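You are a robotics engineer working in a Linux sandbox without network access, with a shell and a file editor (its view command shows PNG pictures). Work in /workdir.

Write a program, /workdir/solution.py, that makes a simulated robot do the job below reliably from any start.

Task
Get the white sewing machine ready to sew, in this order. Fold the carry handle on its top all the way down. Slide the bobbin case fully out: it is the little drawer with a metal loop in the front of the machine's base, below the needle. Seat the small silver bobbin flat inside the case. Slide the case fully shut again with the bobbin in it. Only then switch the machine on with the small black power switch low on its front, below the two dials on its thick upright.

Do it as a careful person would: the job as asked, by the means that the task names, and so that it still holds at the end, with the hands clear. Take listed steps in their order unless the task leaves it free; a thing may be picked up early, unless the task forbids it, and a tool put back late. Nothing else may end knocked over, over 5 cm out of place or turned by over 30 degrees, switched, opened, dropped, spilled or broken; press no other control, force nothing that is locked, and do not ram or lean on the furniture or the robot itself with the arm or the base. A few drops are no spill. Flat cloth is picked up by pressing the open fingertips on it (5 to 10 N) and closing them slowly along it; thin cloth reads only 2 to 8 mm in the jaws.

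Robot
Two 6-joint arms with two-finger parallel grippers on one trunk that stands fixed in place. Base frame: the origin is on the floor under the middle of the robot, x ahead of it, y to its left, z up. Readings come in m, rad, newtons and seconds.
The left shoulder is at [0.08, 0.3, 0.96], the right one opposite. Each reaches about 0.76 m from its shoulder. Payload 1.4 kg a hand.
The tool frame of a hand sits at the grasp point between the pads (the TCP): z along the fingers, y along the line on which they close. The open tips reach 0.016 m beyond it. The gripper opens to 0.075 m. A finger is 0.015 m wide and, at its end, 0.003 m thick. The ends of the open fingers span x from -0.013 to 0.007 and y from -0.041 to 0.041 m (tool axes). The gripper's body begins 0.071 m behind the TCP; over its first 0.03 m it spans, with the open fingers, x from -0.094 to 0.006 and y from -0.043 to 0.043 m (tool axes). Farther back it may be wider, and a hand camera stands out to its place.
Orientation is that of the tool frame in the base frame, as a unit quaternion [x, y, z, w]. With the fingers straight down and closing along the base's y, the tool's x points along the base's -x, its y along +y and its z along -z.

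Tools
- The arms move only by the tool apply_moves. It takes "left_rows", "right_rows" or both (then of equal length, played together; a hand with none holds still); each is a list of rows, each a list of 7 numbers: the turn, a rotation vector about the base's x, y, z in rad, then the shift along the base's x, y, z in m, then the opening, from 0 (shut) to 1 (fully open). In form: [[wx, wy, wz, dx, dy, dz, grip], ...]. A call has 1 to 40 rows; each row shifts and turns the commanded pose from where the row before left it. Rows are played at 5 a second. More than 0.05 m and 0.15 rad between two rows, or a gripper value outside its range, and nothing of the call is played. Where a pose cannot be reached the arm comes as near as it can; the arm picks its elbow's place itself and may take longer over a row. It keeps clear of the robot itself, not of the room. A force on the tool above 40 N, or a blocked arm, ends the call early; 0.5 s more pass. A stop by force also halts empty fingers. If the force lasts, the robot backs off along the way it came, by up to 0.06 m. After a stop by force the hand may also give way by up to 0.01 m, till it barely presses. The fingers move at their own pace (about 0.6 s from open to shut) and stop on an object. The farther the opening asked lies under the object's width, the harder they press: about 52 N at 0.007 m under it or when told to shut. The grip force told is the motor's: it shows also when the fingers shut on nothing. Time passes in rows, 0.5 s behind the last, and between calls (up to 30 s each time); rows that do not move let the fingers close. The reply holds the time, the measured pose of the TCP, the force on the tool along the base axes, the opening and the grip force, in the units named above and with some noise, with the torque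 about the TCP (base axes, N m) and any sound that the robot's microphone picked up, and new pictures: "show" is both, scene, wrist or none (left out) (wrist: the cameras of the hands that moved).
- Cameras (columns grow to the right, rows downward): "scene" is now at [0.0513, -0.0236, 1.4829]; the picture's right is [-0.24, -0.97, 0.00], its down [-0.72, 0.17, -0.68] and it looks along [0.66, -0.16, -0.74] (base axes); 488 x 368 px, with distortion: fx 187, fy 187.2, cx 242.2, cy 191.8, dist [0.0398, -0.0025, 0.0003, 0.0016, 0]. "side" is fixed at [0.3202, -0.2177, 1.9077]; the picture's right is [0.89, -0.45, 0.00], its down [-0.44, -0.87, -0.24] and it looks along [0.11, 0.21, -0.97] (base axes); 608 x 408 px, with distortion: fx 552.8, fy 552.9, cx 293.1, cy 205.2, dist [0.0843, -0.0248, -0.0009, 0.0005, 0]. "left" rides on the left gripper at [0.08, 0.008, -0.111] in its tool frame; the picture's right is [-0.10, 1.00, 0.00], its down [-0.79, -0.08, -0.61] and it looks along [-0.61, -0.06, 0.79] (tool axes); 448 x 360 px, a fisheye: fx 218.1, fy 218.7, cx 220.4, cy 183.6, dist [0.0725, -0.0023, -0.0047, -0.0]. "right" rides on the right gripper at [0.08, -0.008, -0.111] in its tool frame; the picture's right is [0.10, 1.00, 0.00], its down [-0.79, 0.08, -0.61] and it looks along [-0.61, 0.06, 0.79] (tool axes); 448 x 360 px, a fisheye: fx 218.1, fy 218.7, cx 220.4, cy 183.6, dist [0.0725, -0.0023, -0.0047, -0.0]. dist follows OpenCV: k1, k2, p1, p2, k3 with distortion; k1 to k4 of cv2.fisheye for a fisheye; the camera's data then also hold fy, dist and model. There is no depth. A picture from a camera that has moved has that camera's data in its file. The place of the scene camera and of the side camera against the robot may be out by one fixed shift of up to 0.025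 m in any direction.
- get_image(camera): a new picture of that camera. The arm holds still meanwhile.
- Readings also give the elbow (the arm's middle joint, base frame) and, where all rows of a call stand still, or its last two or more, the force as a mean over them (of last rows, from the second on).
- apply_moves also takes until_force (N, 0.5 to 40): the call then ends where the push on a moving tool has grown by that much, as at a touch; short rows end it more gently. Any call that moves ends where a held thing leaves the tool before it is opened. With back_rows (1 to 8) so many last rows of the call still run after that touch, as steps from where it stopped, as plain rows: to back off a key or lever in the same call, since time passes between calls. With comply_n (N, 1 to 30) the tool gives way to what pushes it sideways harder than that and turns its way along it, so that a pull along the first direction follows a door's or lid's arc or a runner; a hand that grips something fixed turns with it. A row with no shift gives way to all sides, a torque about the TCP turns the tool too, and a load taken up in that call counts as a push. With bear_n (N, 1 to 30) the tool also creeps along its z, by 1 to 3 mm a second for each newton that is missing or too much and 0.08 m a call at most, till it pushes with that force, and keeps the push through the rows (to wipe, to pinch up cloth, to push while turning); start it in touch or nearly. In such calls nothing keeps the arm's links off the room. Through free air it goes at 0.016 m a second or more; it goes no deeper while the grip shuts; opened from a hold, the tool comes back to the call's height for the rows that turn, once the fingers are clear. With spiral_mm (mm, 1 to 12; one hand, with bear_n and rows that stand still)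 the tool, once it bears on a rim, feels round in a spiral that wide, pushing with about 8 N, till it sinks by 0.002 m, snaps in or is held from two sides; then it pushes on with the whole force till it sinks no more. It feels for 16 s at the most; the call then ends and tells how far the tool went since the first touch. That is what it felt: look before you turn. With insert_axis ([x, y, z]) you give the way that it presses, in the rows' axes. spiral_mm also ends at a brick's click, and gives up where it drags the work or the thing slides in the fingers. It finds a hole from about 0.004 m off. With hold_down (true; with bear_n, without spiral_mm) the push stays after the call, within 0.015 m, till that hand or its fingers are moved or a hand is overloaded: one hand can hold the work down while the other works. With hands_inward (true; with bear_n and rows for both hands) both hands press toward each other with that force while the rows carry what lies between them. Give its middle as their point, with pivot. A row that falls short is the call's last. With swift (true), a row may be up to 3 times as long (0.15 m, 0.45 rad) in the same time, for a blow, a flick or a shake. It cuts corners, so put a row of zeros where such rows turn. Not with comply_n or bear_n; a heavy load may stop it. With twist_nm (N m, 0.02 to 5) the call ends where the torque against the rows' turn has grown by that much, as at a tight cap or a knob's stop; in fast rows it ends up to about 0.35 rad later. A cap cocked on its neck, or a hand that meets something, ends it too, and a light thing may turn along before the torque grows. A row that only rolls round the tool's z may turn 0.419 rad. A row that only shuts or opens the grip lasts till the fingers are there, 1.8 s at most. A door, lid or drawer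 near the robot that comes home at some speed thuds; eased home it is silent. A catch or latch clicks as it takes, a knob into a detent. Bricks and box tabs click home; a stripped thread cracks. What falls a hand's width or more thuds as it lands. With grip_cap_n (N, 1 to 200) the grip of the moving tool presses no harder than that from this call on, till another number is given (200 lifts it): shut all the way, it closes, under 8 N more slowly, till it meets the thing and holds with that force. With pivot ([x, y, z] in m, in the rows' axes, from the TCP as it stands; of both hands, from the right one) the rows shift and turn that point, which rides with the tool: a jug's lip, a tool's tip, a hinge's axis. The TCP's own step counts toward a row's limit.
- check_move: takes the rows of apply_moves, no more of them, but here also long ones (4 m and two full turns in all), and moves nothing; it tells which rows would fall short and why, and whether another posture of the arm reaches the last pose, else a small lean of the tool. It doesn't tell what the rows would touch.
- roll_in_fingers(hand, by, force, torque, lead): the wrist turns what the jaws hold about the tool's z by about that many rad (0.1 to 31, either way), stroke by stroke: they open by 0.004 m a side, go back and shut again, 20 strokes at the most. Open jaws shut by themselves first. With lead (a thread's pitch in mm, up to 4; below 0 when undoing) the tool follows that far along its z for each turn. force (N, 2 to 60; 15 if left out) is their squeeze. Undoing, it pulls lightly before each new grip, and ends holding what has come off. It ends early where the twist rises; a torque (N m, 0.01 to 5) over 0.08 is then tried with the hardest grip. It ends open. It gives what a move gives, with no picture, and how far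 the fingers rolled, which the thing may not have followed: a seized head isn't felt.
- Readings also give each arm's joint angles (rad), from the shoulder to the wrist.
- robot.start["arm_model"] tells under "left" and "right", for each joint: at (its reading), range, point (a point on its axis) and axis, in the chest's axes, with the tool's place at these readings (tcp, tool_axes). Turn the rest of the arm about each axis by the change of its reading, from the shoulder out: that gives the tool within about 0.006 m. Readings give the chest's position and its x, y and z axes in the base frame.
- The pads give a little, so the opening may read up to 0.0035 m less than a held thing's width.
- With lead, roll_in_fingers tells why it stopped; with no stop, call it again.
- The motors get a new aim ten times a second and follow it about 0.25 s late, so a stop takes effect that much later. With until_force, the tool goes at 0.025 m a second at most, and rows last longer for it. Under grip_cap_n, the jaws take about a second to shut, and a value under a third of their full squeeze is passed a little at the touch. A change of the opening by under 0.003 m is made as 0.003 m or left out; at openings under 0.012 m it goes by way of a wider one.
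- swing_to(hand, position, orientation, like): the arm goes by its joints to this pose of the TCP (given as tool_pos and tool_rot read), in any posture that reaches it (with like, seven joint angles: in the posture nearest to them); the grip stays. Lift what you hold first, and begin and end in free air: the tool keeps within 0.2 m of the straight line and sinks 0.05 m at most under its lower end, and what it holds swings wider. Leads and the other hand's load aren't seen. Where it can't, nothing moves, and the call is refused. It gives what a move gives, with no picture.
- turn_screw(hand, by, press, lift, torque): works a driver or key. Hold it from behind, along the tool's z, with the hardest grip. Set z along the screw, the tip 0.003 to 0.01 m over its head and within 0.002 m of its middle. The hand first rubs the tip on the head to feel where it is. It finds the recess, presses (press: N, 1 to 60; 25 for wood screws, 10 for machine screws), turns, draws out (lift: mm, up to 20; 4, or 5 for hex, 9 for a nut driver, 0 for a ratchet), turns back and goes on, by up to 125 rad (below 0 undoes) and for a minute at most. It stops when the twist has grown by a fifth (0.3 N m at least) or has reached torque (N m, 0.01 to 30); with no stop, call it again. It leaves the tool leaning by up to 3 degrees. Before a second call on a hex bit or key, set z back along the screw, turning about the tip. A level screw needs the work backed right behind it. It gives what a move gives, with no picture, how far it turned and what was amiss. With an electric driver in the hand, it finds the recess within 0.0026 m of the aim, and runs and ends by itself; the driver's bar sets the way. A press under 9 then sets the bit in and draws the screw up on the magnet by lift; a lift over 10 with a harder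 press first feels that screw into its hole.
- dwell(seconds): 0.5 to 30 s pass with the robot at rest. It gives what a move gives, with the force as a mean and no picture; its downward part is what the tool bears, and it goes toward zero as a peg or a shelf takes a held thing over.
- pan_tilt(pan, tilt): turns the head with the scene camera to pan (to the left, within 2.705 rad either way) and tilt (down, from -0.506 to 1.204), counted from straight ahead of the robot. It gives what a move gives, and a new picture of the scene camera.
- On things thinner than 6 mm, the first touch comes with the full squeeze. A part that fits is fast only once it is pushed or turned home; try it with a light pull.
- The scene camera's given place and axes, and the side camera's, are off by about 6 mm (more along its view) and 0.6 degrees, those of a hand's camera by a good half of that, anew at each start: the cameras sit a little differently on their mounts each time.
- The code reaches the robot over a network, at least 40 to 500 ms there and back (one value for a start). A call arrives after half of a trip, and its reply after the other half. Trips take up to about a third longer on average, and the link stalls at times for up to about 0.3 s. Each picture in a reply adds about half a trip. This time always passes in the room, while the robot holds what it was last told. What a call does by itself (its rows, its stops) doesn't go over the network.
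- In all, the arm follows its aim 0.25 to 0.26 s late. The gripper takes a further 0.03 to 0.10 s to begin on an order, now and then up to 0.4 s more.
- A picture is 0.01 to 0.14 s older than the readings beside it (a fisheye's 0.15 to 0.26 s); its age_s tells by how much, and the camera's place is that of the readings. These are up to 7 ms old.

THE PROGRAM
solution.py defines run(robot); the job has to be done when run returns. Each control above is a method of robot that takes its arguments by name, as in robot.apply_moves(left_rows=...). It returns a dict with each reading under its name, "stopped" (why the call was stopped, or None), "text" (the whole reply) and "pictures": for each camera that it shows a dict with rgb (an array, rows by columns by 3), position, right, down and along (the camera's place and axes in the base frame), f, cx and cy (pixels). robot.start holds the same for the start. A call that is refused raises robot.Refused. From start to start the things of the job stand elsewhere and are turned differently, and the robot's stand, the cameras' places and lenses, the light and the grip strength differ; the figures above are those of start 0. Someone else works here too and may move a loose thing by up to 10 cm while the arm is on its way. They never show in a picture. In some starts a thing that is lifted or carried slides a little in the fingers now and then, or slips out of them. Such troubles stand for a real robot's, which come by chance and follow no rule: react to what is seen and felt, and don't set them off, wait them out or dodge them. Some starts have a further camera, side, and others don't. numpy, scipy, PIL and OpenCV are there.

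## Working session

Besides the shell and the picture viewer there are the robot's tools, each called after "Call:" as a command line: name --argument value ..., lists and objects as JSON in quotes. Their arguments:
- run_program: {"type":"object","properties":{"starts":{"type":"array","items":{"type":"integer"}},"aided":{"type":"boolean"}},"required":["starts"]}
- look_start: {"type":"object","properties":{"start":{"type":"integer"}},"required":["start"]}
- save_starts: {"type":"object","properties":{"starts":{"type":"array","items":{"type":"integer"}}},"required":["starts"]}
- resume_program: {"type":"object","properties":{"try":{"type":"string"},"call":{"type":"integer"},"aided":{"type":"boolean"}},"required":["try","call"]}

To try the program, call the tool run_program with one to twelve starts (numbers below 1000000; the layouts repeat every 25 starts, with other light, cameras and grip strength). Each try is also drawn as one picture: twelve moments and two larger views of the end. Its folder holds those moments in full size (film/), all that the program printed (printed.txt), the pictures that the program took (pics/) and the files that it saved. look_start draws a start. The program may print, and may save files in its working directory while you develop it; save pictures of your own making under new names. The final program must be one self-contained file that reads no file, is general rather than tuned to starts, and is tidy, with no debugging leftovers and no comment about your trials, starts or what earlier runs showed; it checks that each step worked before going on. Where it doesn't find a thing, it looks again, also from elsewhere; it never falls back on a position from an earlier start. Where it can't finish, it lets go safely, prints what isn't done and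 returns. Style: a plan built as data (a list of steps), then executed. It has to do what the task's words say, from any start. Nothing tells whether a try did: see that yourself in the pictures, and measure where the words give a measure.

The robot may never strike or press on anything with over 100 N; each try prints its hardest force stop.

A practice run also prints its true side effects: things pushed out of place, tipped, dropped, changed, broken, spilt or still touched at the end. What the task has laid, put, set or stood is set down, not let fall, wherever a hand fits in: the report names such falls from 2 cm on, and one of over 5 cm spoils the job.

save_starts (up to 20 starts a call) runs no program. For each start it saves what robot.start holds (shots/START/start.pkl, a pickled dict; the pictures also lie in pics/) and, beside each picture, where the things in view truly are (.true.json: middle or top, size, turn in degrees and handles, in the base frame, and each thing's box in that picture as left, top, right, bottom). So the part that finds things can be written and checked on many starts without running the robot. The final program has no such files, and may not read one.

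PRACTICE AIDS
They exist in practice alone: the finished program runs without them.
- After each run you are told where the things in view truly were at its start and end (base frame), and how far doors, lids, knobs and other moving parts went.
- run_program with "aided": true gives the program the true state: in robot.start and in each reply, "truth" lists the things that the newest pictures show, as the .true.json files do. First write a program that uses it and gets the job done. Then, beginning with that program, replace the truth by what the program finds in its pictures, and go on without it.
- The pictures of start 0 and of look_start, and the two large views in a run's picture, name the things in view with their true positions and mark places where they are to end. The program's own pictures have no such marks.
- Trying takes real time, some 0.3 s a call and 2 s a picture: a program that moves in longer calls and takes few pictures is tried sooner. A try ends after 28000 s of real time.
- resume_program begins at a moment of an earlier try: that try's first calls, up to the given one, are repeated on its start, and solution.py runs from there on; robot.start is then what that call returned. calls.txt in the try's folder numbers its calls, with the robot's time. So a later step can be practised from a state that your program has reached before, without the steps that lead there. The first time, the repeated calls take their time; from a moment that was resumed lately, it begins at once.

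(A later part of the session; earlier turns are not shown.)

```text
truly, at the start (base frame, m): sewing machine carry handle middle [0.513, 0.053, 1.095], turned to 0.0 degrees (shut 0.0, open 85.0); bobbin case middle [0.366, 0.09, 0.806], slid to 0.0 (shut 0.0, open 0.052); bobbin middle [0.275, 0.22, 0.776], turned -75.0 degrees; sewing machine bobbin case top [0.375, 0.099, 0.803], turned -45.0 degrees; sewing machine power middle [0.568, -0.118, 0.865], slid to 0.0 (shut 0.0, open 0.01); presser foot lever middle [0.434, 0.124, 0.898], slid to 0.0 (shut 0.0, open 0.012); sewing machine start key middle [0.366, 0.112, 0.955], slid to -0.0 (shut 0.0, open 0.003); sewing machine reverse key middle [0.391, 0.087, 0.955], slid to -0.0 (shut 0.0, open 0.003); sewing machine length dial middle [0.55, -0.108, 0.92], turned to 100.0 degrees (shut 0.0, open 150.0); sewing machine tension dial middle [0.423, 0.041, 1.02], turned to 50.0 degrees (shut 0.0, open 100.0); sewing machine middle [0.509, 0.042, 0.916], turned -45.0 degrees; sewing machine stitch dial middle [0.55, -0.108, 0.995], turned to 0.0 degrees (shut 0.0, open 110.0); sewing machine plug middle [0.678, -0.226, 0.88], turned -135.0 degrees; sewing machine handwheel middle [0.662, -0.111, 0.995], turned to 0.0 degrees (shut 0.0, open 360.0); sewing machine cord middle [0.689, -0.162, 0.789]; thread spool middle [0.612, -0.011, 1.09], turned 135.0 degrees
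truly, at the end (base frame, m): sewing machine carry handle middle [0.491, 0.031, 1.067], turned to 85.0 degrees (shut 0.0, open 85.0); bobbin case middle [0.366, 0.09, 0.806], slid to 0.0 (shut 0.0, open 0.052); bobbin middle [0.375, 0.099, 0.809], turned -81.0 degrees; sewing machine bobbin case top [0.375, 0.099, 0.803], turned -45.0 degrees; sewing machine power middle [0.575, -0.125, 0.865], slid to 0.01 (shut 0.0, open 0.01); sewing machine start key middle [0.366, 0.112, 0.955], slid to -0.0 (shut 0.0, open 0.003); sewing machine reverse key middle [0.391, 0.087, 0.955], slid to -0.0 (shut 0.0, open 0.003); presser foot lever middle [0.434, 0.124, 0.897], slid to 0.0007 (shut 0.0, open 0.012); sewing machine length dial middle [0.55, -0.108, 0.92], turned to 100.0 degrees (shut 0.0, open 150.0); sewing machine stitch dial middle [0.55, -0.108, 0.995], turned to 0.0 degrees (shut 0.0, open 110.0); sewing machine tension dial middle [0.423, 0.041, 1.02], turned to 50.0 degrees (shut 0.0, open 100.0); sewing machine middle [0.509, 0.042, 0.916], turned -45.0 degrees; sewing machine plug middle [0.678, -0.226, 0.88], turned -135.0 degrees; sewing machine handwheel middle [0.662, -0.111, 0.995], turned to -0.0 degrees (shut 0.0, open 360.0); sewing machine cord middle [0.689, -0.162, 0.789]; thread spool middle [0.612, -0.011, 1.09], turned 135.0 degrees
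truly, parts that move: sewing machine carry handle turns from 0 (shut) to 85 (open) degrees: 0 at the start, 0 to 85 on the way, 85 at the end; bobbin case slides from 0 (shut) to 52 (open) mm: 0 at the start, 0 to 52 on the way, 0 at the end; sewing machine power slides from 0 (shut) to 10 (open) mm: 0 at the start, 0 to 10 on the way, 10 at the end; presser foot lever slides from 0 (shut) to 12 (open) mm: 0 at the start, 0 to 0.7 on the way, 0.7 at the end; sewing machine start key slides from 0 (shut) to 3 (open) mm: -0 at the start, -0 to -0 on the way, -0 at the end; sewing machine reverse key slides from 0 (shut) to 3 (open) mm: -0 at the start, -0 to -0 on the way, -0 at the end; sewing machine length dial turns from 0 (shut) to 150 (open) degrees: 100 at the start, 100 to 100 on the way, 100 at the end; sewing machine tension dial turns from 0 (shut) to 100 (open) degrees: 50 at the start, 50 to 50 on the way, 50 at the end
Trouble with 'slide the bobbin case out': the left hand was stopped: out of reach.
The sewing machine is ready to sew.

start 130017: the program ran to its end; ended at 306 s after 240 calls; force stops 0; side effects: none; picture: runs/028_start130017/film.png
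truly, at the start (base frame, m): sewing machine carry handle middle [0.619, -0.053, 1.095], turned to 0.0 degrees (shut 0.0, open 85.0); bobbin case middle [0.472, -0.016, 0.806], slid to 0.0 (shut 0.0, open 0.052); bobbin middle [0.284, 0.154, 0.776], turned -129.0 degrees; sewing machine bobbin case top [0.481, -0.007, 0.803], turned -45.0 degrees; sewing machine length dial middle [0.656, -0.214, 0.92], turned to 100.0 degrees (shut 0.0, open 150.0); sewing machine stitch dial middle [0.656, -0.214, 0.995], turned to 0.0 degrees (shut 0.0, open 110.0); sewing machine tension dial middle [0.529, -0.065, 1.02], turned to 50.0 degrees (shut 0.0, open 100.0); sewing machine reverse key middle [0.497, -0.019, 0.955], slid to -0.0 (shut 0.0, open 0.003); sewing machine start key middle [0.472, 0.006, 0.955], slid to -0.0 (shut 0.0, open 0.003); presser foot lever middle [0.54, 0.018, 0.898], slid to 0.0 (shut 0.0, open 0.012); sewing machine middle [0.615, -0.064, 0.916], turned -45.0 degrees; sewing machine plug middle [0.784, -0.332, 0.88], turned -135.0 degrees; sewing machine handwheel middle [0.768, -0.217, 0.995], turned to 0.0 degrees (shut 0.0, open 360.0); sewing machine cord middle [0.795, -0.268, 0.789]; thread spool middle [0.718, -0.117, 1.09], turned 135.0 degrees
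truly, at the end (base frame, m): sewing machine carry handle middle [0.597, -0.075, 1.067], turned to 85.0 degrees (shut 0.0, open 85.0); bobbin case middle [0.472, -0.016, 0.806], slid to 0.0 (shut 0.0, open 0.052); bobbin middle [0.478, -0.007, 0.809], turned -143.0 degrees; sewing machine bobbin case top [0.481, -0.007, 0.803], turned -45.0 degrees; sewing machine power middle [0.682, -0.231, 0.865], slid to 0.01 (shut 0.0, open 0.01); sewing machine start key middle [0.472, 0.006, 0.955], slid to -0.0 (shut 0.0, open 0.003); sewing machine reverse key middle [0.497, -0.019, 0.955], slid to -0.0 (shut 0.0, open 0.003); presser foot lever middle [0.54, 0.018, 0.897], slid to 0.001 (shut 0.0, open 0.012); sewing machine length dial middle [0.656, -0.214, 0.92], turned to 100.0 degrees (shut 0.0, open 150.0); sewing machine stitch dial middle [0.656, -0.214, 0.995], turned to 0.0 degrees (shut 0.0, open 110.0); sewing machine tension dial middle [0.529, -0.065, 1.02], turned to 50.0 degrees (shut 0.0, open 100.0); sewing machine middle [0.615, -0.064, 0.916], turned -45.0 degrees; sewing machine plug middle [0.784, -0.332, 0.88], turned -135.0 degrees; sewing machine handwheel middle [0.769, -0.217, 0.995], turned to -0.0 degrees (shut 0.0, open 360.0); thread spool middle [0.718, -0.117, 1.09], turned 135.0 degrees; sewing machine cord middle [0.795, -0.268, 0.789]
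truly, parts that move: sewing machine carry handle turns from 0 (shut) to 85 (open) degrees: 0 at the start, 0 to 85 on the way, 85 at the end; bobbin case slides from 0 (shut) to 52 (open) mm: 0 at the start, 0 to 52 on the way, 0 at the end; sewing machine length dial turns from 0 (shut) to 150 (open) degrees: 100 at the start, 100 to 100 on the way, 100 at the end; sewing machine stitch dial turns from 0 (shut) to 110 (open) degrees: 0 at the start, 0 to 0 on the way, 0 at the end; sewing machine tension dial turns from 0 (shut) to 100 (open) degrees: 50 at the start, 50 to 50 on the way, 50 at the end; sewing machine reverse key slides from 0 (shut) to 3 (open) mm: -0 at the start, -0 to -0 on the way, -0 at the end; sewing machine start key slides from 0 (shut) to 3 (open) mm: -0 at the start, -0 to -0 on the way, -0 at the end; presser foot lever slides from 0 (shut) to 12 (open) mm: 0 at the start, 0 to 1 on the way, 1 at the end
The sewing machine is ready to sew.

start 241018: the program ran to its end; ended at 236 s after 239 calls; force stops 0; side effects: none; picture: runs/028_start241018/film.png
truly, at the start (base frame, m): sewing machine carry handle middle [0.583, -0.018, 1.095], turned to 0.0 degrees (shut 0.0, open 85.0); bobbin case middle [0.436, 0.019, 0.806], slid to 0.0 (shut 0.0, open 0.052); bobbin middle [0.288, 0.204, 0.776], turned 178.0 degrees; sewing machine bobbin case top [0.445, 0.028, 0.803], turned -45.0 degrees; sewing machine length dial middle [0.621, -0.178, 0.92], turned to 100.0 degrees (shut 0.0, open 150.0); presser foot lever middle [0.504, 0.053, 0.898], slid to 0.0 (shut 0.0, open 0.012); sewing machine start key middle [0.437, 0.041, 0.955], slid to -0.0 (shut 0.0, open 0.003); sewing machine stitch dial middle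 [0.62, -0.179, 0.995], turned to 0.0 degrees (shut 0.0, open 110.0); sewing machine reverse key middle [0.462, 0.016, 0.955], slid to -0.0 (shut 0.0, open 0.003); sewing machine tension dial middle [0.493, -0.03, 1.02], turned to 50.0 degrees (shut 0.0, open 100.0); sewing machine middle [0.58, -0.028, 0.916], turned -45.0 degrees; sewing machine plug middle [0.749, -0.296, 0.88], turned -135.0 degrees; sewing machine handwheel middle [0.733, -0.181, 0.995], turned to 0.0 degrees (shut 0.0, open 360.0); sewing machine cord middle [0.76, -0.232, 0.789]; thread spool middle [0.682, -0.081, 1.09], turned 135.0 degrees
truly, at the end (base frame, m): sewing machine carry handle middle [0.562, -0.04, 1.067], turned to 85.0 degrees (shut 0.0, open 85.0); bobbin case middle [0.436, 0.019, 0.806], slid to 0.0 (shut 0.0, open 0.052); bobbin middle [0.448, 0.028, 0.809], turned 172.0 degrees; sewing machine bobbin case top [0.445, 0.028, 0.803], turned -45.0 degrees; sewing machine power middle [0.646, -0.195, 0.865], slid to 0.0099 (shut 0.0, open 0.01); sewing machine start key middle [0.437, 0.041, 0.955], slid to -0.0 (shut 0.0, open 0.003); sewing machine reverse key middle [0.462, 0.016, 0.955], slid to -0.0 (shut 0.0, open 0.003); presser foot lever middle [0.504, 0.053, 0.897], slid to 0.0007 (shut 0.0, open 0.012); sewing machine length dial middle [0.621, -0.178, 0.92], turned to 100.0 degrees (shut 0.0, open 150.0); sewing machine stitch dial middle [0.62, -0.179, 0.995], turned to 0.0 degrees (shut 0.0, open 110.0); sewing machine tension dial middle [0.493, -0.03, 1.02], turned to 50.0 degrees (shut 0.0, open 100.0); sewing machine middle [0.58, -0.028, 0.916], turned -45.0 degrees; sewing machine plug middle [0.749, -0.296, 0.88], turned -135.0 degrees; sewing machine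 handwheel middle [0.733, -0.181, 0.995], turned to -0.0 degrees (shut 0.0, open 360.0); sewing machine cord middle [0.76, -0.232, 0.789]; thread spool middle [0.682, -0.081, 1.09], turned 135.0 degrees
truly, parts that move: sewing machine carry handle turns from 0 (shut) to 85 (open) degrees: 0 at the start, 0 to 85 on the way, 85 at the end; bobbin case slides from 0 (shut) to 52 (open) mm: 0 at the start, 0 to 52 on the way, 0 at the end; sewing machine length dial turns from 0 (shut) to 150 (open) degrees: 100 at the start, 100 to 100 on the way, 100 at the end; presser foot lever slides from 0 (shut) to 12 (open) mm: 0 at the start, 0 to 0.7 on the way, 0.7 at the end; sewing machine start key slides from 0 (shut) to 3 (open) mm: -0 at the start, -0 to -0 on the way, -0 at the end; sewing machine stitch dial turns from 0 (shut) to 110 (open) degrees: 0 at the start, 0 to 0 on the way, 0 at the end; sewing machine reverse key slides from 0 (shut) to 3 (open) mm: -0 at the start, -0 to -0 on the way, -0 at the end; sewing machine tension dial turns from 0 (shut) to 100 (open) degrees: 50 at the start, 50 to 50 on the way, 50 at the end
The sewing machine is ready to sew.

start 352020: the program ran to its end; ended at 264 s after 240 calls; force stops 0; side effects: none; picture: runs/028_start352020/film.png
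truly, at the start (base frame, m): sewing machine carry handle middle [0.583, -0.018, 1.095], turned to 0.0 degrees (shut 0.0, open 85.0); bobbin case middle [0.436, 0.019, 0.806], slid to 0.0 (shut 0.0, open 0.052); bobbin middle [0.267, 0.209, 0.776], turned 23.0 degrees; sewing machine bobbin case top [0.445, 0.028, 0.803], turned -45.0 degrees; sewing machine length dial middle [0.621, -0.178, 0.92], turned to 100.0 degrees (shut 0.0, open 150.0); presser foot lever middle [0.504, 0.053, 0.898], slid to 0.0 (shut 0.0, open 0.012); sewing machine start key middle [0.437, 0.041, 0.955], slid to -0.0 (shut 0.0, open 0.003); sewing machine stitch dial middle [0.62, -0.179, 0.995], turned to 0.0 degrees (shut 0.0, open 110.0); sewing machine reverse key middle [0.462, 0.016, 0.955], slid to -0.0 (shut 0.0, open 0.003); sewing machine tension dial middle [0.493, -0.03, 1.02], turned to 50.0 degrees (shut 0.0, open 100.0); sewing machine middle [0.58, -0.028, 0.916], turned -45.0 degrees; sewing machine plug middle [0.749, -0.296, 0.88], turned -135.0 degrees; sewing machine handwheel middle [0.733, -0.181, 0.995], turned to 0.0 degrees (shut 0.0, open 360.0); sewing machine cord middle [0.76, -0.232, 0.789]; thread spool middle [0.682, -0.081, 1.09], turned 135.0 degrees
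truly, at the end (base frame, m): sewing machine carry handle middle [0.562, -0.04, 1.067], turned to 85.0 degrees (shut 0.0, open 85.0); bobbin case middle [0.436, 0.019, 0.806], slid to 0.0 (shut 0.0, open 0.052); bobbin middle [0.446, 0.028, 0.809], turned 17.0 degrees; sewing machine bobbin case top [0.446, 0.028, 0.803], turned -45.0 degrees; sewing machine power middle [0.646, -0.195, 0.865], slid to 0.01 (shut 0.0, open 0.01); sewing machine start key middle [0.437, 0.041, 0.955], slid to -0.0 (shut 0.0, open 0.003); sewing machine reverse key middle [0.462, 0.016, 0.955], slid to -0.0 (shut 0.0, open 0.003); presser foot lever middle [0.505, 0.053, 0.897], slid to 0.0008 (shut 0.0, open 0.012); sewing machine length dial middle [0.621, -0.178, 0.92], turned to 100.0 degrees (shut 0.0, open 150.0); sewing machine tension dial middle [0.493, -0.03, 1.02], turned to 50.0 degrees (shut 0.0, open 100.0); sewing machine stitch dial middle [0.621, -0.179, 0.995], turned to 0.0 degrees (shut 0.0, open 110.0); sewing machine middle [0.58, -0.028, 0.916], turned -45.0 degrees; sewing machine handwheel middle [0.733, -0.181, 0.995], turned to -0.0 degrees (shut 0.0, open 360.0); sewing machine plug middle [0.749, -0.296, 0.88], turned -135.0 degrees; thread spool middle [0.682, -0.081, 1.09], turned 135.0 degrees; sewing machine cord middle [0.76, -0.232, 0.789]
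truly, parts that move: sewing machine carry handle turns from 0 (shut) to 85 (open) degrees: 0 at the start, 0 to 85 on the way, 85 at the end; bobbin case slides from 0 (shut) to 52 (open) mm: 0 at the start, 0 to 52 on the way, 0 at the end; sewing machine length dial turns from 0 (shut) to 150 (open) degrees: 100 at the start, 100 to 100 on the way, 100 at the end; presser foot lever slides from 0 (shut) to 12 (open) mm: 0 at the start, 0 to 0.8 on the way, 0.8 at the end; sewing machine start key slides from 0 (shut) to 3 (open) mm: -0 at the start, -0 to -0 on the way, -0 at the end; sewing machine stitch dial turns from 0 (shut) to 110 (open) degrees: 0 at the start, 0 to 0 on the way, 0 at the end; sewing machine reverse key slides from 0 (shut) to 3 (open) mm: -0 at the start, -0 to -0 on the way, -0 at the end; sewing machine tension dial turns from 0 (shut) to 100 (open) degrees: 50 at the start, 50 to 50 on the way, 50 at the end
The sewing machine is ready to sew.

start 463022: the program ran to its end; ended at 257 s after 239 calls; force stops 0; side effects: none; picture: runs/028_start463022/film.png
truly, at the start (base frame, m): sewing machine carry handle middle [0.583, -0.018, 1.095], turned to 0.0 degrees (shut 0.0, open 85.0); bobbin case middle [0.436, 0.019, 0.806], slid to 0.0 (shut 0.0, open 0.052); bobbin middle [0.296, 0.17, 0.776], turned -151.0 degrees; sewing machine bobbin case top [0.445, 0.028, 0.803], turned -45.0 degrees; sewing machine power middle [0.639, -0.188, 0.865], slid to 0.0 (shut 0.0, open 0.01); sewing machine length dial middle [0.621, -0.178, 0.92], turned to 100.0 degrees (shut 0.0, open 150.0); presser foot lever middle [0.504, 0.053, 0.898], slid to 0.0 (shut 0.0, open 0.012); sewing machine start key middle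 [0.437, 0.041, 0.955], slid to -0.0 (shut 0.0, open 0.003); sewing machine stitch dial middle [0.62, -0.179, 0.995], turned to 0.0 degrees (shut 0.0, open 110.0); sewing machine reverse key middle [0.462, 0.016, 0.955], slid to -0.0 (shut 0.0, open 0.003); sewing machine tension dial middle [0.493, -0.03, 1.02], turned to 50.0 degrees (shut 0.0, open 100.0); sewing machine middle [0.58, -0.028, 0.916], turned -45.0 degrees; sewing machine plug middle [0.749, -0.296, 0.88], turned -135.0 degrees; sewing machine handwheel middle [0.733, -0.181, 0.995], turned to 0.0 degrees (shut 0.0, open 360.0); sewing machine cord middle [0.76, -0.232, 0.789]; thread spool middle [0.682, -0.081, 1.09], turned 135.0 degrees
truly, at the end (base frame, m): sewing machine carry handle middle [0.562, -0.04, 1.067], turned to 85.0 degrees (shut 0.0, open 85.0); bobbin case middle [0.436, 0.019, 0.806], slid to 0.0 (shut 0.0, open 0.052); bobbin middle [0.447, 0.026, 0.809], turned -166.0 degrees; sewing machine bobbin case top [0.445, 0.028, 0.803], turned -45.0 degrees; sewing machine power middle [0.646, -0.195, 0.865], slid to 0.0099 (shut 0.0, open 0.01); sewing machine start key middle [0.437, 0.041, 0.955], slid to -0.0 (shut 0.0, open 0.003); sewing machine reverse key middle [0.462, 0.016, 0.955], slid to -0.0 (shut 0.0, open 0.003); presser foot lever middle [0.504, 0.053, 0.897], slid to 0.0008 (shut 0.0, open 0.012); sewing machine length dial middle [0.621, -0.179, 0.92], turned to 100.0 degrees (shut 0.0, open 150.0); sewing machine stitch dial middle [0.62, -0.179, 0.995], turned to 0.0 degrees (shut 0.0, open 110.0); sewing machine tension dial middle [0.493, -0.03, 1.02], turned to 50.0 degrees (shut 0.0, open 100.0); sewing machine middle [0.58, -0.028, 0.916], turned -45.0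 degrees; sewing machine plug middle [0.749, -0.296, 0.88], turned -135.0 degrees; sewing machine handwheel middle [0.733, -0.181, 0.995], turned to -0.0 degrees (shut 0.0, open 360.0); thread spool middle [0.682, -0.081, 1.09], turned 135.0 degrees; sewing machine cord middle [0.76, -0.232, 0.789]
truly, parts that move: sewing machine carry handle turns from 0 (shut) to 85 (open) degrees: 0 at the start, 0 to 85 on the way, 85 at the end; bobbin case slides from 0 (shut) to 52 (open) mm: 0 at the start, 0 to 52 on the way, 0 at the end; sewing machine power slides from 0 (shut) to 10 (open) mm: 0 at the start, 0 to 10 on the way, 9.9 at the end; sewing machine length dial turns from 0 (shut) to 150 (open) degrees: 100 at the start, 100 to 100 on the way, 100 at the end; presser foot lever slides from 0 (shut) to 12 (open) mm: 0 at the start, 0 to 0.8 on the way, 0.8 at the end; sewing machine start key slides from 0 (shut) to 3 (open) mm: -0 at the start, -0 to -0 on the way, -0 at the end; sewing machine stitch dial turns from 0 (shut) to 110 (open) degrees: 0 at the start, 0 to 0 on the way, 0 at the end; sewing machine reverse key slides from 0 (shut) to 3 (open) mm: -0 at the start, -0 to -0 on the way, -0 at the end
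The sewing machine is ready to sew.

start 574024: the program ran to its end; ended at 239 s after 244 calls; force stops 0; side effects: none; picture: runs/028_start574024/film.png
truly, at the start (base frame, m): sewing machine carry handle middle [0.654, -0.089, 1.095], turned to 0.0 degrees (shut 0.0, open 85.0); bobbin case middle [0.507, -0.052, 0.806], slid to 0.0 (shut 0.0, open 0.052); bobbin middle [0.362, 0.086, 0.776], turned 83.0 degrees; sewing machine bobbin case top [0.516, -0.042, 0.803], turned -45.0 degrees; sewing machine power middle [0.71, -0.259, 0.865], slid to 0.0 (shut 0.0, open 0.01); sewing machine reverse key middle [0.532, -0.054, 0.955], slid to -0.0 (shut 0.0, open 0.003); sewing machine tension dial middle [0.564, -0.101, 1.02], turned to 50.0 degrees (shut 0.0, open 100.0); sewing machine start key middle [0.508, -0.03, 0.955], slid to -0.0 (shut 0.0, open 0.003); sewing machine stitch dial middle [0.691, -0.249, 0.995], turned to 0.0 degrees (shut 0.0, open 110.0); sewing machine middle [0.651, -0.099, 0.916], turned -45.0 degrees; presser foot lever middle [0.575, -0.017, 0.898], slid to 0.0 (shut 0.0, open 0.012); sewing machine plug middle [0.82, -0.367, 0.88], turned -135.0 degrees; sewing machine handwheel middle [0.804, -0.252, 0.995], turned to 0.0 degrees (shut 0.0, open 360.0); thread spool middle [0.753, -0.152, 1.09], turned 135.0 degrees; sewing machine cord middle [0.831, -0.303, 0.789]
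truly, at the end (base frame, m): sewing machine carry handle middle [0.632, -0.11, 1.067], turned to 85.0 degrees (shut 0.0, open 85.0); bobbin case middle [0.507, -0.052, 0.806], slid to 0.0 (shut 0.0, open 0.052); bobbin middle [0.518, -0.043, 0.809], turned 82.0 degrees; sewing machine bobbin case top [0.516, -0.042, 0.803], turned -45.0 degrees; sewing machine power middle [0.717, -0.266, 0.865], slid to 0.0099 (shut 0.0, open 0.01); sewing machine start key middle [0.508, -0.03, 0.955], slid to -0.0 (shut 0.0, open 0.003); sewing machine reverse key middle [0.532, -0.054, 0.955], slid to -0.0 (shut 0.0, open 0.003); presser foot lever middle [0.575, -0.017, 0.897], slid to 0.0007 (shut 0.0, open 0.012); sewing machine length dial middle [0.691, -0.249, 0.92], turned to 100.0 degrees (shut 0.0, open 150.0); sewing machine tension dial middle [0.564, -0.101, 1.02], turned to 50.0 degrees (shut 0.0, open 100.0); sewing machine stitch dial middle [0.691, -0.249, 0.995], turned to 0.0 degrees (shut 0.0, open 110.0); sewing machine middle [0.651, -0.099, 0.916], turned -45.0 degrees; sewing machine handwheel middle [0.804, -0.252, 0.995], turned to -0.0 degrees (shut 0.0, open 360.0); sewing machine plug middle [0.82, -0.367, 0.88], turned -135.0 degrees; thread spool middle [0.753, -0.152, 1.09], turned 135.0 degrees; sewing machine cord middle [0.831, -0.303, 0.789]
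truly, parts that move: sewing machine carry handle turns from 0 (shut) to 85 (open) degrees: 0 at the start, 0 to 85 on the way, 85 at the end; bobbin case slides from 0 (shut) to 52 (open) mm: 0 at the start, 0 to 52 on the way, 0 at the end; sewing machine power slides from 0 (shut) to 10 (open) mm: 0 at the start, 0 to 10 on the way, 9.9 at the end; sewing machine reverse key slides from 0 (shut) to 3 (open) mm: -0 at the start, -0 to -0 on the way, -0 at the end; sewing machine tension dial turns from 0 (shut) to 100 (open) degrees: 50 at the start, 50 to 50 on the way, 50 at the end; sewing machine start key slides from 0 (shut) to 3 (open) mm: -0 at the start, -0 to -0 on the way, -0 at the end; sewing machine stitch dial turns from 0 (shut) to 110 (open) degrees: 0 at the start, 0 to 0 on the way, 0 at the end; presser foot lever slides from 0 (shut) to 12 (open) mm: 0 at the start, 0 to 0.7 on the way, 0.7 at the end
Trouble with 'seat the bobbin in the case': the bobbin is no longer where it was.
The sewing machine is ready to sew.
```

```bash
cd /workdir; md5sum solution.py runs/028_start574024/solution.py; grep -h Trouble runs/02[78]*/printed.txt | sort | uniq -c; grep -c "ready to sew" runs/02[78]*/printed.txt | awk -F: '{s+=$2} END{print s}'; grep -n 'swing_to' runs/028_start29016/calls.txt | head -5; head -16 solution.py
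```

```text
1d51292ac7b2b0903aa3fbf58f852b03  solution.py
1d51292ac7b2b0903aa3fbf58f852b03  runs/028_start574024/solution.py
      1 Trouble with 'seat the bobbin in the case': the bobbin is no longer where it was.
      2 Trouble with 'slide the bobbin case out': the left hand was stopped: out of reach.
24
2:2 2.8 s swing_to
3:3 3.7 s swing_to
40:40 39.6 s swing_to
41:41 40.5 s swing_to
42:42 41.3 s swing_to
"""Gets the sewing machine ready to sew: handle down, bobbin into its case, power on.

The head camera finds the machine. Each hand then places itself by fitting the
machine's edges in its own camera, and pushes by leading its soft joints. The
steps and their checks are listed in PLAN, near the end.
"""

import contextlib
import itertools
from typing import Callable, NamedTuple

import cv2
import numpy as np
from scipy.optimize import least_squares
from scipy.spatial.transform import Rotation
```

View /workdir/runs/028_start574024/film.png

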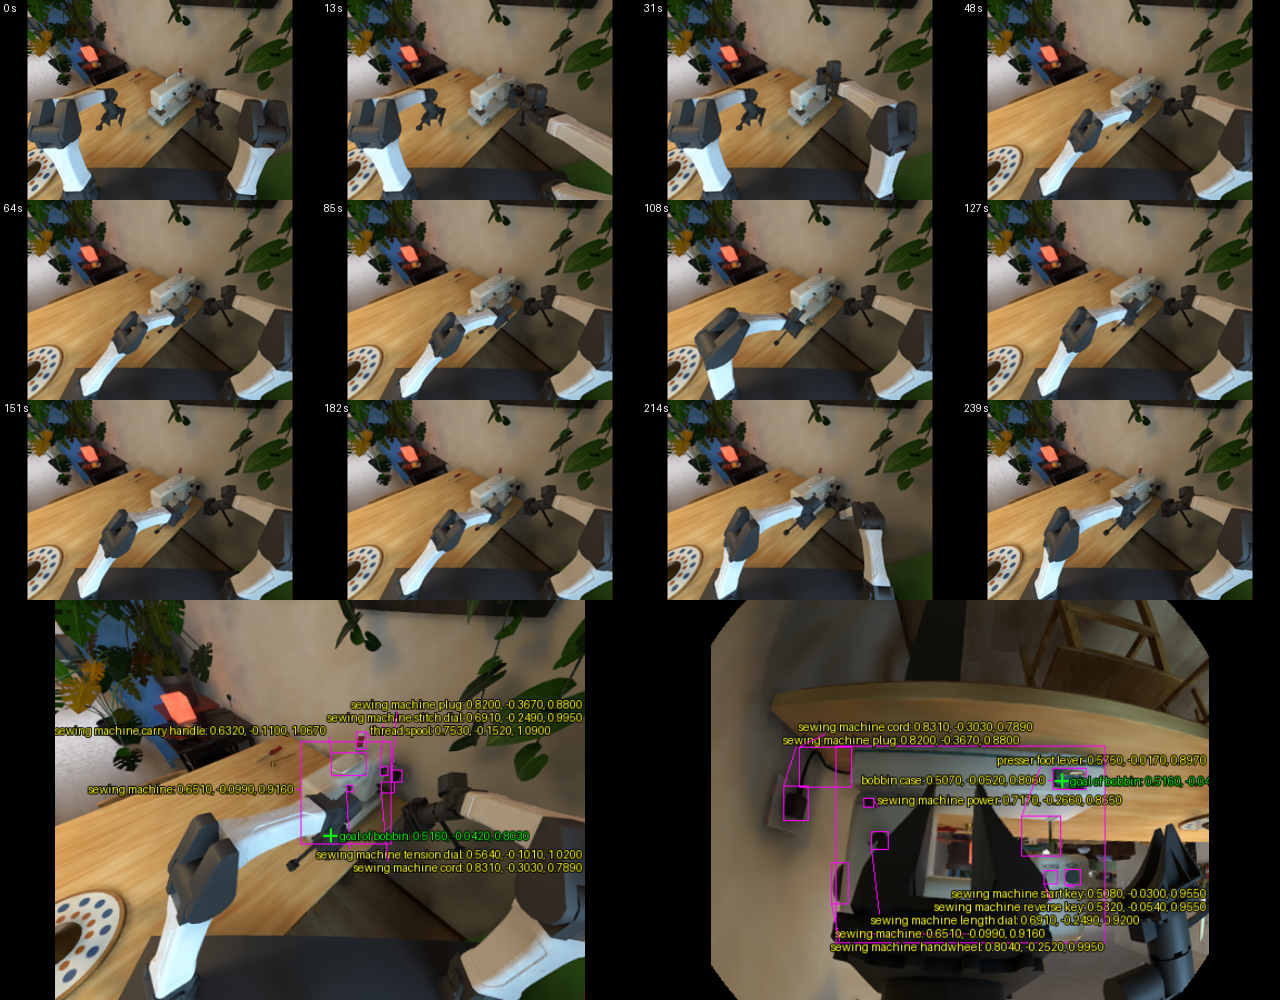

